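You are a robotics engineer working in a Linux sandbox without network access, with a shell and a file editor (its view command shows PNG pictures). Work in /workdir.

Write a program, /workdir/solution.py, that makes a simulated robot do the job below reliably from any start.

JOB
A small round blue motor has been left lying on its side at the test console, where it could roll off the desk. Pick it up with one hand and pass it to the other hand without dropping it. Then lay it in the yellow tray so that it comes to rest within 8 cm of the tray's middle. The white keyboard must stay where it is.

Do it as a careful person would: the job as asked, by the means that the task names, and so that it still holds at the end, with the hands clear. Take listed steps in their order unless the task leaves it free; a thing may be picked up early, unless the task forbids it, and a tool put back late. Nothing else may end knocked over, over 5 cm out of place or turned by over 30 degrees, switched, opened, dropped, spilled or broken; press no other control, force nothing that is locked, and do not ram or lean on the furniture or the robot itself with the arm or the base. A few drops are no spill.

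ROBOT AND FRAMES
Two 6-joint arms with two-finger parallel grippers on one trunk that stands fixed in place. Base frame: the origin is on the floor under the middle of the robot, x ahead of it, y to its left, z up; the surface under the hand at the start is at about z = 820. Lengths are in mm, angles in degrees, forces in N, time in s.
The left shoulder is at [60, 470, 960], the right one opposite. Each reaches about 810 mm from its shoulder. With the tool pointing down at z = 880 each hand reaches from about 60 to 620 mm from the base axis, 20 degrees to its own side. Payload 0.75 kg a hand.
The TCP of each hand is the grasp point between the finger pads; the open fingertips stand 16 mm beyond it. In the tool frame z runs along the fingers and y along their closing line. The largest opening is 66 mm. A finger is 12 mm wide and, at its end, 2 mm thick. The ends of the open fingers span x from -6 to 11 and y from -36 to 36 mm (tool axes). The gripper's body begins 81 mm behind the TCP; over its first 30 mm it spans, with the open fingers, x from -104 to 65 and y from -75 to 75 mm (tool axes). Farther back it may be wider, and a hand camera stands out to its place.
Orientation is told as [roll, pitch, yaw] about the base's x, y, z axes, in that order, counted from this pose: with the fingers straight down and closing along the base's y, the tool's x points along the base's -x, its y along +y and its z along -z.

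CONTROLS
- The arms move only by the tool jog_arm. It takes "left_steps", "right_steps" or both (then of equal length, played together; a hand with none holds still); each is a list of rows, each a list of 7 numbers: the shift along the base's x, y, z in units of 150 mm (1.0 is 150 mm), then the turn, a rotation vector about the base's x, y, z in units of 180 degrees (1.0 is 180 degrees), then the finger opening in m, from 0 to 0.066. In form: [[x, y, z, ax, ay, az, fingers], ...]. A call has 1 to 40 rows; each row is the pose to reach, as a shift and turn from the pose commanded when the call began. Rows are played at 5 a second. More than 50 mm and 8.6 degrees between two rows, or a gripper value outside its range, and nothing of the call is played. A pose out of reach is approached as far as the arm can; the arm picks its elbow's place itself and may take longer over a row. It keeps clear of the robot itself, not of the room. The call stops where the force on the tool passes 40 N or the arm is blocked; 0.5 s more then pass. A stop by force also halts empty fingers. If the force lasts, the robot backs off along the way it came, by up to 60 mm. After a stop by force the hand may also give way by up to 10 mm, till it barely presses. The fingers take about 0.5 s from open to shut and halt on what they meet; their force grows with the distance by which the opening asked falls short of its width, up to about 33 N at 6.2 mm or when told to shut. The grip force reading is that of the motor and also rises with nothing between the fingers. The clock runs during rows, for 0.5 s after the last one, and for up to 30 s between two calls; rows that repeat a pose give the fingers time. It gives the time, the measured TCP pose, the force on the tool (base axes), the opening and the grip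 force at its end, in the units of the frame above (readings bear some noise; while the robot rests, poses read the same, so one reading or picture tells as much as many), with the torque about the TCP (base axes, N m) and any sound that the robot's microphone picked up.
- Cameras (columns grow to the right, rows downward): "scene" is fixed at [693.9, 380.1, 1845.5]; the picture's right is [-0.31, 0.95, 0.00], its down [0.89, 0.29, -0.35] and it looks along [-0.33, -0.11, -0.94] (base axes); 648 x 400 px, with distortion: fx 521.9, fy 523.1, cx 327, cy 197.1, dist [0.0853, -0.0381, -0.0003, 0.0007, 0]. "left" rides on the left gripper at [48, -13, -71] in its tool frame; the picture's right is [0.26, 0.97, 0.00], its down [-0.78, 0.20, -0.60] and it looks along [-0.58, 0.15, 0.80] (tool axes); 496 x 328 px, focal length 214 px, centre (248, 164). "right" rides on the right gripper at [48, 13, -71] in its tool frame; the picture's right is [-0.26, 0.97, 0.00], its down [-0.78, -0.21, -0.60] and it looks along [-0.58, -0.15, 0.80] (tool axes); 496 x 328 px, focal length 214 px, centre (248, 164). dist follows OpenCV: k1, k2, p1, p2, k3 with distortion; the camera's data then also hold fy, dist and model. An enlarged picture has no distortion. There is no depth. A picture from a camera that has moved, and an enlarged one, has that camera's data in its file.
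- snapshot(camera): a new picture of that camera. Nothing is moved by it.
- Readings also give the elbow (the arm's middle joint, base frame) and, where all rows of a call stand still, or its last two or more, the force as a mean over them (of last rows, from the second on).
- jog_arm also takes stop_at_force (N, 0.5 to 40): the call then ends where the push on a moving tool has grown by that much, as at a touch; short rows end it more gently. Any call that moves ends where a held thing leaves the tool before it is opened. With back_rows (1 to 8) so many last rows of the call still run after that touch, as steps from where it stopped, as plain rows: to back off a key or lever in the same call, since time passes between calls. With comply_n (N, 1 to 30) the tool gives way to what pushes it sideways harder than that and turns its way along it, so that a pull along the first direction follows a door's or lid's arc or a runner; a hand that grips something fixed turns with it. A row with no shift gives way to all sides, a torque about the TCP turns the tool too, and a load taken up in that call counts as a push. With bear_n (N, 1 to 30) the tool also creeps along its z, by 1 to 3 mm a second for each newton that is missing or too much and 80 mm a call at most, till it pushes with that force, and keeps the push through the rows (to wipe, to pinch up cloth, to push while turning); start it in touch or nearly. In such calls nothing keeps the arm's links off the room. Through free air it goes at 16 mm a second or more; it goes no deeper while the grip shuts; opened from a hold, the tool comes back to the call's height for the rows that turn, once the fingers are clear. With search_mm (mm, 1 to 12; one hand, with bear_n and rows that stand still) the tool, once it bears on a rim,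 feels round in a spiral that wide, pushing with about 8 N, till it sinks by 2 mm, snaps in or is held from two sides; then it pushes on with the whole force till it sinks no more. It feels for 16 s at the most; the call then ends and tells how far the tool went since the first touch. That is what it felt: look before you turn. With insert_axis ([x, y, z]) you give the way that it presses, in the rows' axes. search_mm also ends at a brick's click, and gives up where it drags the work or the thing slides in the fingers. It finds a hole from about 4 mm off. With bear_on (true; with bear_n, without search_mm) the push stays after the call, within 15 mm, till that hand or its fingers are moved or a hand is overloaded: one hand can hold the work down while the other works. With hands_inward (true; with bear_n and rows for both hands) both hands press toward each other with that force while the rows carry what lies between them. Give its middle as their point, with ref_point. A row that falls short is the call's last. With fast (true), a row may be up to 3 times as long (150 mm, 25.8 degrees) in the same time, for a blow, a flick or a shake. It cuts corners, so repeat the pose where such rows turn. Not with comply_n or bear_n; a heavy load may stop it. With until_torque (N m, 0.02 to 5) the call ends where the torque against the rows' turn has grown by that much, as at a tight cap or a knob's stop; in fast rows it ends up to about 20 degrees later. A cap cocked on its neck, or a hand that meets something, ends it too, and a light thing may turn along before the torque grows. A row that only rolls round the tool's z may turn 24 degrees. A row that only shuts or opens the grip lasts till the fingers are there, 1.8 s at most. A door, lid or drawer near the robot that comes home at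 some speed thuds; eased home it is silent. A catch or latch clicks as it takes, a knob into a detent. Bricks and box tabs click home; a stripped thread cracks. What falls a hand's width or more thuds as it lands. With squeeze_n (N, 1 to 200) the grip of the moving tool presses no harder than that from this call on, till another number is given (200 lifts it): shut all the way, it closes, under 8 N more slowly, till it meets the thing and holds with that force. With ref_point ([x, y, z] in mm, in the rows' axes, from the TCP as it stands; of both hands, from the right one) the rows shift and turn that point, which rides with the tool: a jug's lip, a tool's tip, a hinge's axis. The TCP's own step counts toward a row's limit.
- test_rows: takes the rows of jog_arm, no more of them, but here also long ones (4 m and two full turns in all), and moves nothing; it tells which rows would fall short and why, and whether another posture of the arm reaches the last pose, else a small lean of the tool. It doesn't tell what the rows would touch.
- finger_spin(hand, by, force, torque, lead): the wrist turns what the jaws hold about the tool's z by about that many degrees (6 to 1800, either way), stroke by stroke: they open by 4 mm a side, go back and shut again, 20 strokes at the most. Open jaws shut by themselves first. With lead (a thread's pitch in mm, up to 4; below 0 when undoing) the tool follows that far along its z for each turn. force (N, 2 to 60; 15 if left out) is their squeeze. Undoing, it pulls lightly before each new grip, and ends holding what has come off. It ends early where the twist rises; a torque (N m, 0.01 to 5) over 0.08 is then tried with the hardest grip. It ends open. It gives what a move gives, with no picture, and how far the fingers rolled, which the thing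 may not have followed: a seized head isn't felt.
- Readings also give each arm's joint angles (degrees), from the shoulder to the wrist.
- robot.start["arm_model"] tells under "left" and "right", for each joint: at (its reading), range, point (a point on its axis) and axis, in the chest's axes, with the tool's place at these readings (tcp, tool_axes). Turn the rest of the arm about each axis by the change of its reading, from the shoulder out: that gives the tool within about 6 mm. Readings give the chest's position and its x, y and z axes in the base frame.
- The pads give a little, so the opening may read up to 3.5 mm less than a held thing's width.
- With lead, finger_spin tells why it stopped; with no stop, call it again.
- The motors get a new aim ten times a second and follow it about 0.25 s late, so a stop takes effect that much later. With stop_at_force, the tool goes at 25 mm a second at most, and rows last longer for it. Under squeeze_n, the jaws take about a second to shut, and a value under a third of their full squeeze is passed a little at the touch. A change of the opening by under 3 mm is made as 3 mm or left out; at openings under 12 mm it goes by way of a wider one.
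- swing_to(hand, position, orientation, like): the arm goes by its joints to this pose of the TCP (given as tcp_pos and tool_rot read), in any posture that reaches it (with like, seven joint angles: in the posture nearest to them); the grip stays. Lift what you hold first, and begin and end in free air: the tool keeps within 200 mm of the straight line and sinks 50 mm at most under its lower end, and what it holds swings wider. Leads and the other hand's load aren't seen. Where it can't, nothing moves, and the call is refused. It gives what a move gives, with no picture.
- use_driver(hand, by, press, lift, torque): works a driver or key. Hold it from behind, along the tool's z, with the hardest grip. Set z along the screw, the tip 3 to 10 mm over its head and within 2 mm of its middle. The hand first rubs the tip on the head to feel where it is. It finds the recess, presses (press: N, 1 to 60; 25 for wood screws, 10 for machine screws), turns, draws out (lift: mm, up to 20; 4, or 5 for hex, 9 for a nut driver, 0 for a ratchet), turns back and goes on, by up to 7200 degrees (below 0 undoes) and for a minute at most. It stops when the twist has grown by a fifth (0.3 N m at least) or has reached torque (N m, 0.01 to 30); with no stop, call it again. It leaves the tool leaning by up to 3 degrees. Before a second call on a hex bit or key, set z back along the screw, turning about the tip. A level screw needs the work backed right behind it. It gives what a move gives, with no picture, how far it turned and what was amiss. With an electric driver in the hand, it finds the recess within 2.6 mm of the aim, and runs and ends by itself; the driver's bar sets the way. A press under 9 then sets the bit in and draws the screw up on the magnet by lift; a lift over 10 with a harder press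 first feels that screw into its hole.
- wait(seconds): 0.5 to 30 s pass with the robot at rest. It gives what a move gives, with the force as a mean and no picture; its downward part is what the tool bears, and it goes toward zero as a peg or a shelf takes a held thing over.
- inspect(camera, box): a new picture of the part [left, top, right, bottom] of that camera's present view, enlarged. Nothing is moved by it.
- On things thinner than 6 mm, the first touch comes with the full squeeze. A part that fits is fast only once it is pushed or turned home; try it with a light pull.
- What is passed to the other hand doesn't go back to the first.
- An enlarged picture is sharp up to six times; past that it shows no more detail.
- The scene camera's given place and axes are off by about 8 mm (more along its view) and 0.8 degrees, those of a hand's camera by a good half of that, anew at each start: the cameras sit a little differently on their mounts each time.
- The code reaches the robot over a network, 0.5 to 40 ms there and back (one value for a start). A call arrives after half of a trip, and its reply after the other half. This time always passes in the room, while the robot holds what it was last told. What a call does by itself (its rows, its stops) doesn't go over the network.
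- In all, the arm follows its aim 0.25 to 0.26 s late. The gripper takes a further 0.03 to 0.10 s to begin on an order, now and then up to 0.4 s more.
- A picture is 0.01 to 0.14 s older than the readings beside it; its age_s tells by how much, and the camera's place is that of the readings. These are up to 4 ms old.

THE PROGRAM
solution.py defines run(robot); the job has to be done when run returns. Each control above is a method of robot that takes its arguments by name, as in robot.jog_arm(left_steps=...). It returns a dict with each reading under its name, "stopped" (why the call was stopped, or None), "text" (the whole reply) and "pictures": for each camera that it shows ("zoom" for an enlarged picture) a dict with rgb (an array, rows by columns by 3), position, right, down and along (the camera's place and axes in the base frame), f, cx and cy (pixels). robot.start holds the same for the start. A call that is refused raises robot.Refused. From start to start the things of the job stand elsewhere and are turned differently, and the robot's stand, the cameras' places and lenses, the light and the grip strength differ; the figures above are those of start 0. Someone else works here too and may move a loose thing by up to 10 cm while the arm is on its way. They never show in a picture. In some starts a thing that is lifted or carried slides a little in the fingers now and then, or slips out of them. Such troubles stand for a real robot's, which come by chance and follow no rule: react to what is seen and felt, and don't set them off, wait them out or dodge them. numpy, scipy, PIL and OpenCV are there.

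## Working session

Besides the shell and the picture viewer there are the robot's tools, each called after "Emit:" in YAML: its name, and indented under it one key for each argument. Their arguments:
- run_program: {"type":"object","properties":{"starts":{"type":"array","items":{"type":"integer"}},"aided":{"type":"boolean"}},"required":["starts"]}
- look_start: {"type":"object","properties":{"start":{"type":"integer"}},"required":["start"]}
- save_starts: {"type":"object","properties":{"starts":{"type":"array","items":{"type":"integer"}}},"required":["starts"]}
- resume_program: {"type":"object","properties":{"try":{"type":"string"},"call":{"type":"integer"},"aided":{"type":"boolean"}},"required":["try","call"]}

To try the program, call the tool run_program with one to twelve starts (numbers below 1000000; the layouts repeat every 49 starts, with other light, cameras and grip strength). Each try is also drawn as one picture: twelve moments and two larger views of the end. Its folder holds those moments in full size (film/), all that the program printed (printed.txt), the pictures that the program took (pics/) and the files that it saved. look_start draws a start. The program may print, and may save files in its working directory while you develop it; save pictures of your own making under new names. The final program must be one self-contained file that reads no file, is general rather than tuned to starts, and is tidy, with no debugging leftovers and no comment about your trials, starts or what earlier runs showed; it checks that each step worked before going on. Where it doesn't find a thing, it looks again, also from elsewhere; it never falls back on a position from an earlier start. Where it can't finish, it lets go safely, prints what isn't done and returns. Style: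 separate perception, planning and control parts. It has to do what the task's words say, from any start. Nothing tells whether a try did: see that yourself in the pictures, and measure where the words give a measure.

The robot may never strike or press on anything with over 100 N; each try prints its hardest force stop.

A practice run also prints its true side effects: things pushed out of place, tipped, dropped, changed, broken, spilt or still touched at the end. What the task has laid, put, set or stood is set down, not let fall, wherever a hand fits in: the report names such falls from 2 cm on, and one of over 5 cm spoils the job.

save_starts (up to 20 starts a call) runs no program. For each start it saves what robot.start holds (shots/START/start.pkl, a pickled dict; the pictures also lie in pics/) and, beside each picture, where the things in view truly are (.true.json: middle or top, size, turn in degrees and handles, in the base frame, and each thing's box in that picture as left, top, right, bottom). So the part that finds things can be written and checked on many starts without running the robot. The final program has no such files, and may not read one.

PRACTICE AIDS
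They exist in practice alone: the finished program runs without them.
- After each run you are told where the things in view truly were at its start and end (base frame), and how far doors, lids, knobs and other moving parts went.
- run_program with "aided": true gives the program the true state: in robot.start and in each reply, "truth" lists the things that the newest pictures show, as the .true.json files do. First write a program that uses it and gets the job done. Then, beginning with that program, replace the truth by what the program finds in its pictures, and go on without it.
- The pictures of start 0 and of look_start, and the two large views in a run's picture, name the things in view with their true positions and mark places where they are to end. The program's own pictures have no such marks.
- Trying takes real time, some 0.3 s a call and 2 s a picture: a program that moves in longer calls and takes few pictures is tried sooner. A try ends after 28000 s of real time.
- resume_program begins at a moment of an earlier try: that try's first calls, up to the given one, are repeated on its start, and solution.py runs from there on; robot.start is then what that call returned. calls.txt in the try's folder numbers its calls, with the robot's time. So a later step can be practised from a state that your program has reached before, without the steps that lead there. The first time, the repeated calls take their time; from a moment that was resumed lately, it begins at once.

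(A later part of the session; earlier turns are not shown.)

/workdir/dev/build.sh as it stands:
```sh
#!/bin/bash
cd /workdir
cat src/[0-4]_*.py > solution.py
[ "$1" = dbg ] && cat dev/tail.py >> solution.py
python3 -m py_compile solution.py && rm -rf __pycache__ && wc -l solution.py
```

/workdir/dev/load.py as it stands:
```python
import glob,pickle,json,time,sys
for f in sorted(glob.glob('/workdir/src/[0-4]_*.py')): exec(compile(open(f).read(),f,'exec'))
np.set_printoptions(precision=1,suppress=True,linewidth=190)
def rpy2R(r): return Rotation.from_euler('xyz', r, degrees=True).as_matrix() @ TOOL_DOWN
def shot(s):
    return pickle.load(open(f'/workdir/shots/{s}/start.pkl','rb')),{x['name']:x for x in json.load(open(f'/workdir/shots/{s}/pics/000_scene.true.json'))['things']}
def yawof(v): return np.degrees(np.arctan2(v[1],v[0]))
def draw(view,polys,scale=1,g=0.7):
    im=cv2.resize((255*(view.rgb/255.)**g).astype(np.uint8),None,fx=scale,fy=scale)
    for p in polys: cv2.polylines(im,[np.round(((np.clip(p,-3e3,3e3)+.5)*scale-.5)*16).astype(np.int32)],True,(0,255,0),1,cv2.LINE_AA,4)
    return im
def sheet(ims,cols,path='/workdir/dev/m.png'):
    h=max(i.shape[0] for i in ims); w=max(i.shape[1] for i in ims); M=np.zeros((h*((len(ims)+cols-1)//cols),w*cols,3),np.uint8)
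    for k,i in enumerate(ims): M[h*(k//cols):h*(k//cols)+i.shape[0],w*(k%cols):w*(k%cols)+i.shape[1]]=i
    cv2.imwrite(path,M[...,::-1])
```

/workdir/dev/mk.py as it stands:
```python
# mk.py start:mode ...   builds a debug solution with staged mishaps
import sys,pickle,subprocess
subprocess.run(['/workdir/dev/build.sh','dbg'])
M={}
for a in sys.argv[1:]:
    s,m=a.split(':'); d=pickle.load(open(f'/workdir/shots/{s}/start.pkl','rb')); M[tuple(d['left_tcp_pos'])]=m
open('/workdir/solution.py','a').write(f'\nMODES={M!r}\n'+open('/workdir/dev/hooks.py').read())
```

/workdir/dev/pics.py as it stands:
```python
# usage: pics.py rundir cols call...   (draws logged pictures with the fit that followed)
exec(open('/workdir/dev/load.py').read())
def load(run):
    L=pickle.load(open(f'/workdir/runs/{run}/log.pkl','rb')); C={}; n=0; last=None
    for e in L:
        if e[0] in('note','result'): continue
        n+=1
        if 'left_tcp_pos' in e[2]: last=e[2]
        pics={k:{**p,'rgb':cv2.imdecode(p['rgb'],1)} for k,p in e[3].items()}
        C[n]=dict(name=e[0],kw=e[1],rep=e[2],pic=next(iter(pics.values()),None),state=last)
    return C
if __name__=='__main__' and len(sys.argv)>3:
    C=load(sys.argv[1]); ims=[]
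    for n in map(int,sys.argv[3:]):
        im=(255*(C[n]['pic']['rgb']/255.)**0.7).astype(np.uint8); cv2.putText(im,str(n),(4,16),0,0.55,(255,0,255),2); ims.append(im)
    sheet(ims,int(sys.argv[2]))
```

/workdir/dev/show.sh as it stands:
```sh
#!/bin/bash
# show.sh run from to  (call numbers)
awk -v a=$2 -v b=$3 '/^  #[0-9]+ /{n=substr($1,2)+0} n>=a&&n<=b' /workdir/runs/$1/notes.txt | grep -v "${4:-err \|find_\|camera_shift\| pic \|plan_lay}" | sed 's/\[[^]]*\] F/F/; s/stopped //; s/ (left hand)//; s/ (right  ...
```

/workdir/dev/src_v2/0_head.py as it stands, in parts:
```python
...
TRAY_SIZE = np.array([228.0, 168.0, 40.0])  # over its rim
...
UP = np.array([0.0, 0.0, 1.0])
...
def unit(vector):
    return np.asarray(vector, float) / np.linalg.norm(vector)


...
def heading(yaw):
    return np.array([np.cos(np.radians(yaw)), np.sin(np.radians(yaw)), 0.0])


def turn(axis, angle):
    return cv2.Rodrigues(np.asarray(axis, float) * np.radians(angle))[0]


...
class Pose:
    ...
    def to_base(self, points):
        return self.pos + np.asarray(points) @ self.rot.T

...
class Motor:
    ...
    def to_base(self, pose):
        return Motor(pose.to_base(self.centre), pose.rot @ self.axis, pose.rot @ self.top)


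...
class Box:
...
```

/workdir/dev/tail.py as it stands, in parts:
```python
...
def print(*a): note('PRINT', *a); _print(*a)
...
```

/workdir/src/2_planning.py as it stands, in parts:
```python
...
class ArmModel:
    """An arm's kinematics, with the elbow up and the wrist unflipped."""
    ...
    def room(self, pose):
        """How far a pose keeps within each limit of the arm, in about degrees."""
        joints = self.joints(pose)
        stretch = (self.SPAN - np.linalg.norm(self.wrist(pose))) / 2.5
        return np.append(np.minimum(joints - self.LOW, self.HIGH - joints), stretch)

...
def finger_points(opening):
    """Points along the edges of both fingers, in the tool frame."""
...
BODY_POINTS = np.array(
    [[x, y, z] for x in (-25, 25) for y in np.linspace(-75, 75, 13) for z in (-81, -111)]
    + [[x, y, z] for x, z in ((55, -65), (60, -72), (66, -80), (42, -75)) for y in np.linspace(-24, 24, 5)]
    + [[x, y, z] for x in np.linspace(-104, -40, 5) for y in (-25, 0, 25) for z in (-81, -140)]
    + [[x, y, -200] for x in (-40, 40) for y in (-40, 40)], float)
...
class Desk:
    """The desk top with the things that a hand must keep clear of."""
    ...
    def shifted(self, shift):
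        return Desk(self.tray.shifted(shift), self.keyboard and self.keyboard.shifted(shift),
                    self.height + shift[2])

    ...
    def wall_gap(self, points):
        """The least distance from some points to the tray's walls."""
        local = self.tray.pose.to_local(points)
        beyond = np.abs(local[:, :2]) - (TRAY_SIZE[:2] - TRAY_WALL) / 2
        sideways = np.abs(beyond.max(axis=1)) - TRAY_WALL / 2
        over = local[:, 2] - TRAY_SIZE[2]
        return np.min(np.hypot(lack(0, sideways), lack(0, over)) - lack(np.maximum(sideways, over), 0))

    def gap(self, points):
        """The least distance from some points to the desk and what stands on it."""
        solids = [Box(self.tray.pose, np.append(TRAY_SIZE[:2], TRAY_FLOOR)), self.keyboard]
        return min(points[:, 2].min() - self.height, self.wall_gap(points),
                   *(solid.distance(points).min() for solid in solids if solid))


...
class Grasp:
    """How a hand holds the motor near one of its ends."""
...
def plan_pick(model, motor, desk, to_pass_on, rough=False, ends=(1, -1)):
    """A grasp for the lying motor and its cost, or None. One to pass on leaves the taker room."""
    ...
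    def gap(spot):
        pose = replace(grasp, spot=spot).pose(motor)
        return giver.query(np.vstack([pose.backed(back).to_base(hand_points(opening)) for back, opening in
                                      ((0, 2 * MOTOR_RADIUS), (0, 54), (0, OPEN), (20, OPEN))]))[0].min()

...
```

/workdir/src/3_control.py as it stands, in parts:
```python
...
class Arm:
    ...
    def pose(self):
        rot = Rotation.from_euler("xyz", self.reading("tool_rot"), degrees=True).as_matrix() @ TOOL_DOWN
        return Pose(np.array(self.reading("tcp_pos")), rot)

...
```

```bash
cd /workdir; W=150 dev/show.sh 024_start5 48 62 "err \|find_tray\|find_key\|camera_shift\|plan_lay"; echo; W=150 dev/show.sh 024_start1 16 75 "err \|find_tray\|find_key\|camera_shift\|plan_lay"
```

```text
  #48 t90.5 l n25 [328.6,398.9,1029.] F[-7.1,0.3,-4.9] w65.9 sh-14.9 el111.9 
SURVEY
  #49 pic s scene small [560.,-6.,847.] y-142.0 t76 hold  [581.,-13.,840.] y10.0 t0
  find_lying_motor -> M([575.6,-6.4,854.6] yaw-138.3 tilt-0.0)
PICK_UP M([574.7,-7.5,849.] yaw-138.3 tilt-0.0)
  plan_pick -> (G(e-1 a6 s-31 d-8.0 w52 sp18.0) 89.19)
  plan_pick -> (G(e-1 a31 s0 d-0.1 w66 sp18.0) 2.96)
 travel right P([510.7,-64.7,935.] z[3.8,3.4,-8.6]) DB([587.4,-19.9,820.] yaw10.5 up[0.,0.]) 12
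  #50 t98.4 r n25 [511.3,-66.6,930.8] F[-0.7,-1.3,-2.2] w65.9 sh33.2 el71.3 
  #51 pic s right small [560.,-6.,847.] y-142.0 t76 hold  [581.,-13.,840.] y10.0 t0
  find_motor_near -> M([566.7,-9.1,841.6] yaw-140.7 tilt3.4)
  plan_pick -> None
PRINT Trouble: the hand cannot get at the motor.
CLEAR_HANDS
 stand_clear left
 travel left P([330.,400.,1030.] z[0.,0.,-10.]) DB([587.4,-19.9,820.] yaw10.5 up[0.,0.]) 25
 stand_clear right
  #52 t100.9 r n8 [511.7,-65.4,995.7] F[0.2,-0.3,-3.3] w65.9 sh33.6 el57.1 
 travel right P([330.,-400.,1030.] z[0.,0.,-10.]) DB([587.4,-19.9,820.] yaw10.5 up[0.,0.]) 25
  #53 t106.3 r n24 [330.1,-397.5,1031.6] F[-1.9,-0.1,0.4] w65.9 sh-14.9 el111.4 
SURVEY
  #54 pic s scene small [560.,-6.,847.] y-142.0 t76 hold  [581.,-13.,840.] y10.0 t0
  find_lying_motor -> M([575.8,-6.4,854.5] yaw-138.3 tilt-0.0)
PICK_UP M([574.9,-7.5,849.] yaw-138.3 tilt-0.0)
  plan_pick -> (G(e-1 a6 s-31 d-8.0 w52 sp18.0) 89.72)
  plan_pick -> (G(e-1 a31 s0 d-0.2 w66 sp18.0) 2.98)
 travel right P([510.9,-64.8,934.9] z[3.8,3.4,-8.6]) DB([587.2,-20.,820.] yaw10.5 up[0.,0.]) 12
  #55 t113.6 r n25 [511.4,-66.3,931.4] F[0.1,0.4,-0.6] w65.9 sh33.1 el71.4 
  #56 pic s right small [560.,-6.,847.] y-142.0 t76 hold  [581.,-13.,840.] y10.0 t0
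  find_motor_near -> M([566.2,-9.5,842.6] yaw-140.9 tilt3.6)
  plan_pick -> None
PRINT Trouble: the hand cannot get at the motor.
CLEAR_HANDS
 stand_clear left
 travel left P([330.,400.,1030.] z[0.,0.,-10.]) DB([587.2,-20.,820.] yaw10.5 up[0.,0.]) 25
 stand_clear right
  #57 t116.1 r n8 [512.1,-65.1,995.2] F[6.9,6.8,1.4] w65.9 sh33.5 el57.4 
 travel right P([330.,-400.,1030.] z[0.,0.,-10.]) DB([587.2,-20.,820.] yaw10.5 up[0.,0.]) 25
  #58 t121.5 r n24 [330.1,-399.9,1031.5] F[-1.4,0.7,0.8] w65.9 sh-15.0 el111.5 
SURVEY
  #59 pic s scene small [560.,-6.,847.] y-142.0 t76 hold  [581.,-13.,840.] y10.0 t0
  find_lying_motor -> M([575.7,-6.3,854.5] yaw-138.4 tilt-0.0)
PICK_UP M([574.8,-7.4,849.] yaw-138.4 tilt-0.0)
  plan_pick -> (G(e-1 a5 s-31 d-8.0 w52 sp18.0) 89.08)
  plan_pick -> (G(e-1 a31 s0 d-0.1 w66 sp18.0) 2.99)
 travel right P([510.7,-64.6,934.9] z[3.8,3.4,-8.6]) DB([587.3,-19.8,820.] yaw10.4 up[0.,0.]) 12
  #60 t128.8 r n25 [511.8,-64.1,932.6] F[9.5,9.7,2.] w65.9 sh33.2 el71.0 
  #61 pic s right small [560.,-6.,847.] y-142.0 t76 hold  [581.,-13.,840.] y10.0 t0
  find_motor_near -> M([566.8,-9.4,842.2] yaw-140.8 tilt2.9)
  plan_pick -> None
PRINT Trouble: the hand cannot get at the motor.
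CLEAR_HANDS
 stand_clear left
 travel left P([330.,400.,1030.] z[0.,0.,-10.]) DB([587.3,-19.8,820.] yaw10.4 up[0.,0.]) 25
 stand_clear right
  #62 t131.4 r n8 [511.4,-63.4,993.8] F[3.8,2.1,-1.3] w65.9 sh33.6 el57.5 
 travel right P([330.,-400.,1030.] z[0.,0.,-10.]) DB([587.3,-19.8,820.] yaw10.4 up[0.,0.]) 25

  #16 t27.0 l n13 [605.4,315.6,920.4] F[12.6,-1.6,-0.8] w42.7 sh46.2 el47.3 
PASS_OVER left right
  #17 pic s left small [605.,285.,917.] y-90.0 t2 hold  [552.,40.,840.] y18.0 t0
  find_motor_near -> M([605.9,293.,923.1] yaw-88.4 tilt1.9)
  held M([22.,-0.4,5.8] yaw-1.6 tilt19.6) drift [-5.9,-5.6,4.9]
  plan_taker_grasp -> (G(e-1 a38 s0 d0.0 w66 sp15) P([527.7,37.4,856.9] z[5.,3.2,-8.]))
  plan_pass -> (P([559.1,60.9,927.8] z[0.6,-7.1,-7.]) G(e-1 a38 s90 d0.0 w66 sp15))
 travel left P([559.1,60.9,927.8] z[0.6,-7.1,-7.]) DB([553.9,42.7,820.] yaw18.9 up[0.,0.]) 10
  #18 t32.3 l n17 [596.1,141.,944.8] F[-1.7,1.2,-0.2] w0.0 sh46.1 el48.8 
PRINT Trouble: the motor slipped out of the left hand.
CLEAR_HANDS
 stand_clear left
  #19 t33.0 l n0 [595.5,140.7,945.1] F[-16.8,6.2,-4.] w0.0 sh46.1 el48.8 
  #20 t35.6 l n10 [594.8,160.4,996.1] F[20.8,-8.1,5.3] w0.0 sh46.0 el38.8 
 travel left P([330.,400.,1030.] z[0.,0.,-10.]) DB([553.9,42.7,820.] yaw18.9 up[0.,0.]) 25
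  #21 t41.0 l n24 [330.4,400.8,1031.7] F[4.8,-0.6,3.8] w65.6 sh-14.9 el111.4 
 stand_clear right
 travel right P([330.,-400.,1030.] z[0.,0.,-10.]) DB([553.9,42.7,820.] yaw18.9 up[0.,0.]) 25
  #22 t41.8 r n0 [336.5,-110.4,1042.2] F[3.9,4.2,1.5] w66.0 sh19.6 el66.7 
  #23 t46.3 r n20 [329.8,-400.,1031.4] F[-0.1,-0.7,0.6] w66.0 sh-15.2 el111.7 
SURVEY
  #24 pic s scene small [597.,3.,847.] y171.0 t76 hold  [563.,33.,840.] y13.0 t0
  find_lying_motor -> M([610.,4.2,854.7] yaw170.3 tilt0.0)
PICK_UP M([612.8,2.3,849.] yaw170.3 tilt0.0)
  plan_pick -> (G(e-1 a29 s-21 d-6.5 w54 sp18.0) 36.38)
  plan_pick -> None
 travel left P([555.5,59.8,938.] z[4.3,-3.9,-8.1]) DB([565.1,35.2,820.] yaw13.8 up[0.,0.]) 12
  #25 t56.3 l n40 [548.6,87.2,946.1] F[-16.6,13.6,-1.6] w65.6 sh34.6 el66.6 
  #26 t59.0 l n11 [552.3,59.1,934.] F[-10.9,8.8,-4.5] w65.6 sh38.3 el63.5 
  #27 pic s left small [597.,3.,847.] y171.0 t76 hold  [563.,33.,840.] y13.0 t0
  find_motor_near -> M([606.1,2.6,850.5] yaw171.8 tilt1.9)
  plan_pick -> (G(e-1 a31 s-22 d-6.3 w53 sp18.0) 33.53)
CLOSE_IN left G(e-1 a31 s-22 d-6.3 w53 sp18.0) M([606.1,2.6,850.5] yaw171.8 tilt1.9) 45.00
  #28 t62.8 l n14 [568.3,24.1,891.9] F[-4.8,4.8,-3.] w65.6 sh49.1 el51.8 
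  #29 pic s left small [597.,3.,847.] y171.0 t76 hold  [563.,33.,840.] y13.0 t0
  find_motor_near -> M([606.,3.7,849.5] yaw171.1 tilt3.1)
  #30 t63.9 l n1 [568.6,23.9,892.3] F[0.6,-0.6,-0.1] w53.6 sh49.1 el51.8 
CLOSE_IN left G(e-1 a31 s-22 d-6.3 w53 sp18.0) M([606.,3.7,849.5] yaw171.1 tilt3.1) 0
  #31 t67.7 l n16 [589.5,7.7,855.4] F[19.2,-15.9,0.4] w53.6 sh60.8 el35.9 
  #32 pic s left small [597.,3.,847.] y171.0 t76 hold  [563.,33.,840.] y13.0 t0
  find_motor_near -> M([606.7,5.2,848.] yaw171.2 tilt2.9)
 grasp left M([606.7,5.2,848.] yaw171.2 tilt2.9)
  #33 t68.8 l n1 [589.3,7.5,855.] F[17.7,-15.2,0.2] w49.6 sh60.8 el36.1 
  #34 t69.6 l n1 [588.6,7.8,855.1] F[-4.9,5.2,-0.2] w49.1 sh60.7 el36.0 
  #35 t70.3 l n1 [588.6,7.8,855.1] F[1.2,-0.8,-0.1] w49.1 sh60.7 el36.0 
  #36 t73.3 l n12 [589.4,7.3,902.1] F[21.,-18.9,-0.5] w49.1 sh60.7 el27.1 
PASS_OVER left right
  #37 pic s left small [597.,3.,894.] y171.0 t76 hold  [563.,33.,840.] y13.0 t0
  find_motor_near -> M([606.5,4.8,895.4] yaw171.8 tilt4.4)
  held M([12.5,-2.2,13.4] yaw179.3 tilt-31.4) drift [-6.1,2.9,-1.]
  plan_taker_grasp -> (G(e1 a38 s0 d0.0 w66 sp15) P([527.4,35.8,851.2] z[5.1,3.,-8.1]))
  plan_pass -> (P([556.3,73.4,923.7] z[-2.1,-7.7,-6.1]) G(e1 a38 s105 d0.0 w66 sp15))
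 travel left P([556.3,73.4,923.7] z[-2.1,-7.7,-6.1]) DB([565.1,35.2,820.] yaw13.8 up[0.,0.]) 10
  #38 t82.9 l n40 [563.2,62.,916.5] F[-10.1,5.3,-2.3] w49.1 sh61.0 el27.9 
  #39 t86.8 l n17 [557.3,75.2,920.2] F[18.,-7.9,-2.4] w49.1 sh61.2 el30.5 
  #40 pic s left small [552.,63.,911.] y24.0 t12 hold  [563.,33.,840.] y13.0 t0
  find_motor_near -> M([544.,63.6,917.5] yaw25.1 tilt-1.1)
  held M([11.8,-1.8,13.2] yaw178.5 tilt-29.9) drift [-6.1,2.9,-1.]
 travel right P([497.1,-13.8,981.8] z[3.4,7.,-6.3]) DB([565.1,35.2,820.] yaw13.8 up[0.,0.]) 12
  #41 t92.7 r n26 [498.2,-13.9,980.4] F[5.4,2.2,0.2] w66.0 sh29.6 el76.9 
  #42 pic s right small [552.,63.,910.] y24.0 t12 hold  [563.,33.,840.] y13.0 t0
  find_motor_near -> M([535.7,59.9,916.5] yaw24.2 tilt3.1)
CLOSE_IN right G(e1 a38 s105 d0.0 w66 sp15) M([535.7,59.9,916.5] yaw24.2 tilt3.1) 55.00
  #43 t95.9 r n11 [501.7,14.2,949.4] F[8.6,5.8,0.6] w66.0 sh34.5 el76.4 
  #44 pic s right small [552.,63.,910.] y24.0 t12 hold  [563.,33.,840.] y13.0 t0
  find_motor_near -> M([536.3,63.9,913.5] yaw26.0 tilt3.3)
  #45 pic s left small [552.,63.,910.] y24.0 t12 hold  [563.,33.,840.] y13.0 t0
  find_motor_near -> M([543.8,63.5,916.8] yaw25.0 tilt-1.6)
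  held M([12.2,-1.9,12.9] yaw178.4 tilt-29.5) drift [-6.1,2.9,-1.]
  plan_take -> G(e1 a38 s105 d0.0 w66 sp12)
CLOSE_IN right G(e1 a38 s105 d0.0 w66 sp12) M([536.3,63.9,913.5] yaw26.0 tilt3.3) 0
  #46 t100.6 r n17 [522.4,58.,915.3] F[1.6,0.7,0.9] w66.0 sh47.0 el60.3 
  #47 t102.2 r n5 [526.4,56.1,913.7] F[-4.9,-5.6,-0.8] w66.0 sh47.0 el61.0 
  #48 pic s right small [552.,63.,910.] y24.0 t12 hold  [563.,33.,840.] y13.0 t0
  find_motor_near -> None
PRINT Trouble: the right hand does not see the motor where it should be.
PASS_OVER left right
 stand_clear right
  #49 t106.0 r n14 [512.1,20.9,955.2] F[8.6,6.8,5.4] w66.0 sh46.5 el47.3 
  #50 t107.8 r n6 [511.4,20.1,943.9] F[10.6,9.4,0.5] w66.0 sh46.6 el49.3 
  #51 t109.8 r n7 [511.5,19.4,1002.8] F[-15.5,-12.7,-5.4] w66.0 sh46.0 el39.1 
 travel right P([688.4,-249.9,1002.8] z[4.2,5.2,-7.4]) DB([565.1,35.2,820.] yaw13.8 up[0.,0.]) 25
  #52 t114.6 r n21 [689.6,-251.4,998.9] F[13.7,1.5,2.] w66.0 sh46.2 el39.4 
  #53 pic s left small [552.,63.,911.] y24.0 t12 hold  [563.,33.,840.] y13.0 t0
  find_motor_near -> M([544.,63.2,917.5] yaw25.0 tilt-1.5)
  held M([12.1,-1.8,13.2] yaw178.4 tilt-29.4) drift [-6.1,2.9,-1.]
  plan_taker_grasp -> (G(e1 a38 s0 d0.0 w66 sp15) P([527.4,35.8,851.2] z[5.1,3.,-8.1]))
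  plan_pass -> (P([568.5,48.,923.5] z[-1.1,-8.1,-5.8]) G(e1 a38 s105 d0.0 w66 sp15))
 travel left P([568.5,48.,923.5] z[-1.1,-8.1,-5.8]) DB([565.1,35.2,820.] yaw13.8 up[0.,0.]) 10
  #54 t117.1 l n6 [569.,48.1,925.5] F[-26.3,12.9,-5.6] w49.1 sh61.0 el31.3 
  #55 pic s left small [565.,35.,917.] y28.0 t8 hold  [563.,33.,840.] y13.0 t0
  find_motor_near -> M([556.9,34.9,923.4] yaw28.9 tilt-0.2)
  held M([12.1,-2.4,13.1] yaw178.6 tilt-28.7) drift [-6.1,2.9,-1.]
 travel right P([511.8,-41.4,990.2] z[3.2,6.8,-6.6]) DB([565.1,35.2,820.] yaw13.8 up[0.,0.]) 12
  #56 t121.6 r n19 [512.,-41.4,985.1] F[1.8,2.7,-2.2] w66.0 sh28.7 el76.3 
  #57 pic s right small [565.,35.,918.] y28.0 t8 hold  [563.,33.,840.] y13.0 t0
  find_motor_near -> M([543.,24.2,924.4] yaw29.5 tilt0.9)
CLOSE_IN right G(e1 a38 s105 d0.0 w66 sp15) M([543.,24.2,924.4] yaw29.5 tilt0.9) 55.00
  #58 t124.2 r n9 [512.,-21.5,961.2] F[5.8,4.1,-1.7] w66.0 sh32.1 el75.8 
  #59 pic s right small [564.,35.,917.] y28.0 t8 hold  [563.,33.,840.] y13.0 t0
  find_motor_near -> M([544.8,29.1,918.8] yaw30.0 tilt0.9)
  #60 pic s left small [564.,35.,917.] y28.0 t8 hold  [563.,33.,840.] y13.0 t0
  find_motor_near -> M([556.8,34.7,923.3] yaw28.7 tilt-0.3)
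  held M([12.1,-2.2,13.4] yaw178.5 tilt-28.5) drift [-6.1,2.9,-1.]
  plan_take -> G(e1 a38 s105 d0.0 w66 sp12)
CLOSE_IN right G(e1 a38 s105 d0.0 w66 sp12) M([544.8,29.1,918.8] yaw30.0 tilt0.9) 0
  #61 t128.2 r n15 [533.7,22.2,919.8] F[13.8,11.3,0.8] w66.0 sh44.6 el61.6 
  #62 pic s right small [564.,35.,916.] y28.0 t8 hold  [563.,33.,840.] y13.0 t0
  find_motor_near -> None
PRINT Trouble: the right hand does not see the motor where it should be.
PASS_OVER left right
 stand_clear right
  #63 t131.6 r n12 [521.3,-15.2,958.3] F[-6.9,-4.7,-2.6] w66.0 sh44.1 el50.2 
  #64 t133.6 r n7 [521.6,-14.2,1008.5] F[12.,9.4,6.5] w66.0 sh43.8 el41.5 
 travel right P([681.6,-284.3,1008.5] z[3.9,5.2,-7.6]) DB([565.1,35.2,820.] yaw13.8 up[0.,0.]) 25
  #65 t138.2 r n20 [681.6,-284.2,1017.4] F[3.5,0.2,2.7] w66.0 sh43.2 el41.1 
  #66 pic s left small [564.,35.,915.] y28.0 t8 hold  [563.,33.,840.] y13.0 t0
  find_motor_near -> M([556.5,34.7,921.3] yaw29.0 tilt-0.4)
  held M([12.,-2.3,13.5] yaw178.4 tilt-28.8) drift [-6.1,2.9,-1.]
  plan_taker_grasp -> (G(e1 a38 s0 d0.0 w66 sp15) P([527.4,35.8,851.2] z[5.1,3.,-8.1]))
  plan_pass -> (P([567.8,55.7,921.4] z[-1.2,-7.9,-6.]) G(e1 a38 s105 d0.0 w66 sp15))
 travel left P([567.8,55.7,921.4] z[-1.2,-7.9,-6.]) DB([565.1,35.2,820.] yaw13.8 up[0.,0.]) 10
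  #67 pic s left small [564.,35.,915.] y28.0 t8 hold  [563.,33.,840.] y13.0 t0
  find_motor_near -> M([556.6,34.7,921.2] yaw28.7 tilt-0.5)
  held M([12.,-2.2,13.7] yaw178.5 tilt-28.5) drift [-6.1,2.9,-1.]
 travel right P([511.6,-41.6,988.2] z[3.2,6.8,-6.6]) DB([565.1,35.2,820.] yaw13.8 up[0.,0.]) 12
  #68 t143.5 r n20 [511.2,-40.5,986.9] F[-7.7,-5.9,-4.3] w66.0 sh28.5 el76.5 
  #69 pic s right small [564.,35.,915.] y28.0 t8 hold  [563.,33.,840.] y13.0 t0
  find_motor_near -> M([544.4,26.9,920.5] yaw29.5 tilt1.6)
CLOSE_IN right G(e1 a38 s105 d0.0 w66 sp15) M([544.4,26.9,920.5] yaw29.5 tilt1.6) 55.00
  #70 t146.3 r n10 [513.3,-18.4,958.1] F[-2.9,-2.2,-3.3] w66.0 sh32.9 el75.6 
  #71 pic s right small [564.,35.,914.] y28.0 t8 hold  [563.,33.,840.] y13.0 t0
  find_motor_near -> M([543.8,29.2,916.9] yaw30.0 tilt1.6)
  #72 pic s left small [564.,35.,914.] y28.0 t8 hold  [563.,33.,840.] y13.0 t0
  find_motor_near -> M([556.4,34.7,920.8] yaw28.7 tilt-0.6)
  held M([12.1,-2.3,13.8] yaw178.4 tilt-28.5) drift [-6.1,2.9,-1.]
  plan_take -> G(e1 a38 s105 d0.0 w66 sp12)
CLOSE_IN right G(e1 a38 s105 d0.0 w66 sp12) M([543.8,29.2,916.9] yaw30.0 tilt1.6) 0
  #73 t150.0 r n14 [533.1,21.9,918.] F[-13.4,-10.5,-3.] w66.0 sh44.4 el62.5 
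  #74 pic s right small [564.,35.,914.] y28.0 t8 hold  [563.,33.,840.] y13.0 t0
  find_motor_near -> None
PRINT Trouble: the right hand does not see the motor where it should be.
PASS_OVER left right
 stand_clear right
  #75 t153.4 r n12 [519.6,-13.3,957.3] F[-10.8,-7.8,-2.5] w66.0 sh43.9 el51.0 
```

```bash
cd /workdir && python3 dev/pics.py 024_start1 3 27 32 37 42 44 48; W=150 dev/show.sh 024_start1 118 140 "err \|find_\|camera_shift\|plan_lay"
```

```text
  #118 pic s left small [561.,38.,917.] y28.0 t10 hold  [563.,33.,840.] y13.0 t0
  held M([11.9,-2.1,13.6] yaw178.4 tilt-28.5) drift [-1.,-0.3,-1.]
  #119 pic s scene small [561.,38.,917.] y28.0 t10 hold  [563.,33.,840.] y13.0 t0
  #120 pic i scene small [561.,38.,917.] y28.0 t10 hold  [563.,33.,840.] y13.0 t0
  lined DB([561.8,34.2,819.] yaw13.4 up[0.,0.]) drift [-1.5,0.1,-1.]
 travel left P([515.3,173.3,892.3] z[-5.5,-5.1,-6.6]) DB([563.4,34.1,820.] yaw13.4 up[0.,0.]) 12
 climb
  #121 t227.3 l n14 [518.2,173.2,921.8] F[14.1,-3.5,0.6] w49.1 sh61.1 el27.9 in row 14:  at 40 N 
 climb
  #122 t228.0 l n0 [518.3,173.1,921.7] F[-7.6,2.7,-4.3] w49.1 sh61.1 el27.9 
  #123 t229.6 l n5 [519.,171.3,929.8] F[21.,-6.7,-1.9] w49.1 sh61.0 el26.5 
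  #124 t231.3 l n6 [516.7,172.,892.5] F[-4.2,1.5,-3.5] w49.1 sh66.3 el23.9 
 set_down left P([517.4,172.5,846.2] z[-4.2,-2.3,-8.8])
  #125 t237.3 l n27 [518.6,167.5,843.2] F[28.9,-12.2,6.2] w42.2 sh65.4 el27.0 
  #126 t238.2 l n1 [518.7,167.,843.2] F[-4.9,2.5,-3.5] w42.2 sh65.4 el27.1 
 release left
  #127 t239.4 l n1 [519.,165.8,843.] F[16.2,-6.7,-0.4] w42.3 sh65.4 el27.1 
  #128 t240.7 l n1 [518.8,165.4,843.2] F[-1.6,2.1,-3.] w46.4 sh65.3 el27.1 
  #129 t241.6 l n1 [518.9,165.3,843.3] F[19.9,-8.6,-0.4] w54.4 sh65.3 el27.1 
CLEAR_HANDS
 stand_clear left
  #130 t245.0 l n14 [516.2,165.8,887.6] F[25.,-8.2,-1.4] w54.4 sh65.4 el26.4 
  #131 t248.2 l n13 [514.7,163.9,993.5] F[-18.5,5.1,-2.4] w66.0 sh65.4 el25.3 
 travel left P([330.,400.,1030.] z[0.,0.,-10.]) DB([563.4,34.1,820.] yaw13.4 up[0.,0.]) 25
  #132 t254.2 l n27 [329.9,396.7,1032.4] F[1.7,1.,2.5] w66.0 sh-15.2 el111.5 
 stand_clear right
 travel right P([330.,-400.,1030.] z[0.,0.,-10.]) DB([563.4,34.1,820.] yaw13.4 up[0.,0.]) 25
  #133 t259.5 r n24 [330.,-400.4,1030.6] F[-2.9,-1.6,-1.7] w66.0 sh-15.2 el111.8 
PRINT Not done: the motor has not been passed to the other hand and laid near the middle of the tray.
```

View /workdir/dev/m.png

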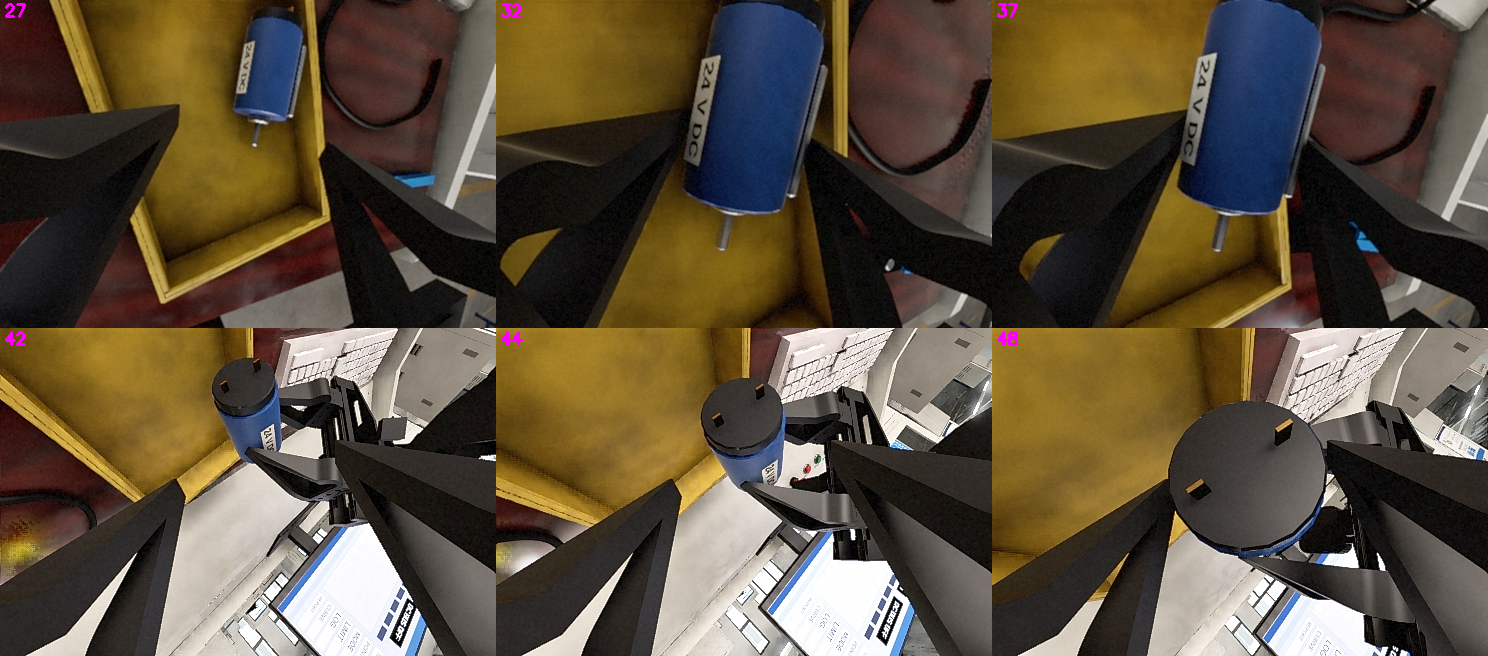

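```bash
cd /workdir && cat > dev/e1.py <<'E'
exec(open('/workdir/dev/load.py').read())
d,T=shot(5); R=ArmModel(np.add(d['chest position'],d['arm_model']['right']['point'][1]))
desk=Desk(Box(Pose(np.array([587.4,-19.9,820]),turn(UP,10.5)),TRAY_SIZE),None)
m=Motor(np.array([566.7,-9.1,841.6]),unit(heading(-140.7)+UP*np.tan(np.radians(3.4))))
dr=m.centre-[574.7,-7.5,849.]
D=desk.shifted(dr)
for g in (Grasp(-1,-1,31,0,0,66),Grasp(-1,-1,31,0,-3,60)):
    p=g.pose(m); print(R.room(p),D.gap(p.to_base(finger_points(g.opening))),D.wall_gap(p.to_base(finger_points(g.opening))),D.gap(p.to_base(BODY_POINTS)))
_m=minimise
def minimise(*a):
    r=_m(*a); print(r); return r
print(plan_pick(R,m,D,False,ends=[-1]))
E
python3 dev/e1.py
```

```text
[ 57.2  10.1 106.6 157.9  38.2 160.6   7.5] 5.036198102308845 18.482288155489208 23.22909278345162
[ 57.2  10.3 107.  157.9  38.7 160.6   7.3] 8.030917586080136 22.524237139184365 26.22381226722291
(array([ 30. , -20.3,   0.1,  62. ]), np.float64(146.3639599238606))
(array([30. , 20.3,  0.1, 62. ]), np.float64(140.38855457348313))
None
```

```bash
cd /workdir && W=150 dev/show.sh 024_start1 103 117 "find_\|camera_shift\|plan_lay\| pic "; W=150 dev/show.sh 024_start0 17 40 "err \|find_\|camera_shift\|plan_lay\| pic "
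```

```text
  held M([12.1,-2.2,13.2] yaw178.6 tilt-28.7) drift [-6.1,2.9,-1.]
  lined DB([562.2,33.5,819.] yaw13.2 up[0.,0.]) drift [-1.,-0.3,-1.]
 travel left P([495.6,169.8,900.7] z[-4.4,-2.2,-8.7]) DB([563.3,33.9,820.] yaw13.2 up[0.,0.]) 12
 climb
  #106 t208.9 l n7 [573.,46.8,930.6] F[11.3,-4.8,0.9] w49.1 sh61.1 el30.2 in row 5:  at 40 N 
     err [-3.8,2.7,-79.3] dq [-0.    4.62  4.21 -0.18 -0.46 -0.86] bias [-0.19 -0.08] band [1.15 0.25] v 45.0
  #107 t209.7 l n0 [572.7,47.3,929.6] F[-16.7,8.,-5.] w49.1 sh61.1 el30.4 
  #108 t211.3 l n5 [567.,49.2,920.6] F[8.9,-3.6,-3.1] w49.1 sh61.1 el31.7 
     err [-1.5,1.,-1.4] dq [-0.01  0.04  0.01 -0.28  0.5   0.26] bias [-0.19 -0.08] band [1.15 0.25] v 30.0
 climb
  #109 t212.8 l n7 [573.5,47.3,932.5] F[10.4,-5.,0.5] w49.1 sh61.1 el29.9 in row 5:  at 40 N 
     err [-2.1,2.3,-76.2] dq [-0.05  4.69  3.7  -0.05 -0.67 -0.99] bias [-0.19 -0.08] band [1.15 0.25] v 45.0
  #110 t213.5 l n0 [574.2,47.3,938.] F[-29.4,14.7,-4.9] w49.1 sh61.0 el28.9 
  #111 t215.1 l n5 [566.2,47.8,923.3] F[-16.4,8.5,-3.6] w49.1 sh61.1 el31.2 
     err [-0.8,-1.4,3.] dq [ 0.14 -0.24 -0.04  0.01 -0.01  0.28] bias [-0.19 -0.09] band [1.15 0.25] v 30.0
 climb
  #112 t217.0 l n7 [578.1,42.3,980.4] F[-22.2,11.,-4.8] w49.1 sh60.8 el22.3 in row 7:  at 40 N 
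     err [3.6,-1.4,-28.3] dq [ 0.04  4.2  -3.53 -0.75  0.99  1.73] bias [-0.19 -0.09] band [1.15 0.25] v 45.0
  #113 t217.7 l n0 [578.1,42.6,980.7] F[-11.,6.5,-4.4] w49.1 sh60.8 el22.2 
  #114 t219.7 l n7 [566.3,51.,926.2] F[18.5,-8.1,-0.8] w49.1 sh61.0 el30.4 
     err [1.1,1.,-3.4] dq [-0.11  0.29  0.04  0.01 -0.15 -0.23] bias [-0.19 -0.08] band [1.15 0.25] v 30.0
 climb
  #115 t221.1 l n7 [570.3,49.6,937.3] F[7.9,-4.6,0.7] w49.1 sh60.9 el28.6 in row 5:  at 40 N 
     err [-2.6,1.8,-67.] dq [-0.    4.32  2.88 -0.16 -0.24 -0.66] bias [-0.19 -0.08] band [1.15 0.25] v 45.0
  #116 t221.8 l n0 [569.9,49.9,937.4] F[-24.2,12.,-5.3] w49.1 sh60.9 el28.5 
  #117 t223.4 l n5 [565.6,51.,925.8] F[-20.3,9.2,-6.3] w49.1 sh61.0 el30.4 
     err [-0.8,0.,-2.3] dq [ 0.04  0.08  0.18 -0.1   0.04  0.2 ] bias [-0.19 -0.05] band [1.15 0.25] v 30.0
PRINT Trouble: the left arm is blocked.
PUT_DOWN
  #17 t30.1 l n10 [612.9,232.3,965.1] F[-22.8,5.3,-6.5] w0.0 sh53.0 el27.1 
  #18 t32.3 l n8 [613.5,232.6,992.5] F[-24.9,4.4,-8.3] w65.9 sh52.9 el26.3 
 travel left P([330.,400.,1030.] z[0.,0.,-10.]) DB([487.8,-34.6,820.] yaw15.5 up[0.,0.]) 25
  #19 t33.6 l n28 [608.9,236.3,993.9] F[-14.1,1.8,-1.9] w65.9 sh50.5 el30.1 in row 4:  at 40 N 
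 climb
  #20 t34.4 l n0 [608.5,236.3,996.7] F[-33.1,6.3,-8.7] w65.9 sh50.5 el29.5 
  #21 t35.4 l n8 [608.8,236.2,1018.5] F[0.8,-0.2,4.9] w65.9 sh48.3 el29.5 in row 3:  at 40 N 
  #22 t36.2 l n0 [608.9,236.5,1016.3] F[-25.4,5.2,-9.4] w65.9 sh48.6 el29.4 
  #23 t37.8 l n5 [607.1,236.8,1013.2] F[-22.2,4.7,-9.] w65.9 sh48.6 el29.8 
 climb
  #24 t39.9 l n8 [600.8,238.6,1102.7] F[26.6,-5.2,9.6] w65.9 sh41.8 el26.4 
  #25 t42.0 l n8 [592.9,247.3,1041.3] F[2.1,0.3,3.1] w65.9 sh42.0 el35.7 
 climb
  #26 t44.6 l n9 [581.8,249.9,1176.3] F[13.7,-3.2,3.4] w65.9 sh34.3 el25.7 
  #27 t47.3 l n11 [570.7,263.,1050.] F[-18.8,4.4,-10.5] w65.9 sh34.7 el45.7 
 climb
  #28 t49.6 l n9 [563.7,265.,1180.3] F[22.3,-4.8,15.5] w65.9 sh27.1 el35.8 
  #29 t52.1 l n10 [546.9,276.7,1065.7] F[5.3,-1.9,1.7] w65.9 sh27.3 el54.2 
 climb
  #30 t54.5 l n9 [536.3,278.4,1200.7] F[21.1,-3.6,15.5] w65.9 sh19.0 el44.1 
  #31 t57.2 l n11 [513.1,293.8,1075.5] F[-14.6,2.1,-9.8] w65.9 sh19.1 el64.0 
 climb
  #32 t59.5 l n9 [495.9,297.9,1219.2] F[4.4,-0.7,5.] w65.9 sh9.0 el54.2 
  #33 t62.5 l n12 [463.8,320.5,1071.1] F[-7.5,1.2,-5.5] w65.9 sh9.1 el77.9 
 climb
  #34 t64.8 l n9 [453.8,322.9,1205.7] F[-6.2,3.,-6.2] w65.9 sh-0.9 el67.9 
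  #35 t67.7 l n12 [410.3,352.3,1057.3] F[1.8,0.1,2.1] w65.9 sh-0.8 el92.0 
 climb
  #36 t70.0 l n9 [406.8,353.1,1182.7] F[-7.7,1.3,-9.1] w65.9 sh-10.8 el81.8 
  #37 t72.9 l n12 [353.6,385.7,1038.5] F[4.3,-2.,2.5] w65.9 sh-10.6 el105.9 
 climb
  #38 t74.9 l n7 [377.8,379.7,1120.] F[-0.9,-1.3,0.] w65.9 sh-14.7 el95.6 
  #39 t77.4 l n10 [331.3,399.2,1029.9] F[-5.5,1.2,-4.9] w65.9 sh-14.4 el111.2 
 stand_clear right
 travel right P([330.,-400.,1030.] z[0.,0.,-10.]) DB([487.8,-34.6,820.] yaw15.5 up[0.,0.]) 25
  #40 t78.1 r n0 [377.2,-182.,1015.3] F[4.3,3.5,0.2] w65.9 sh14.3 el79.7 
```

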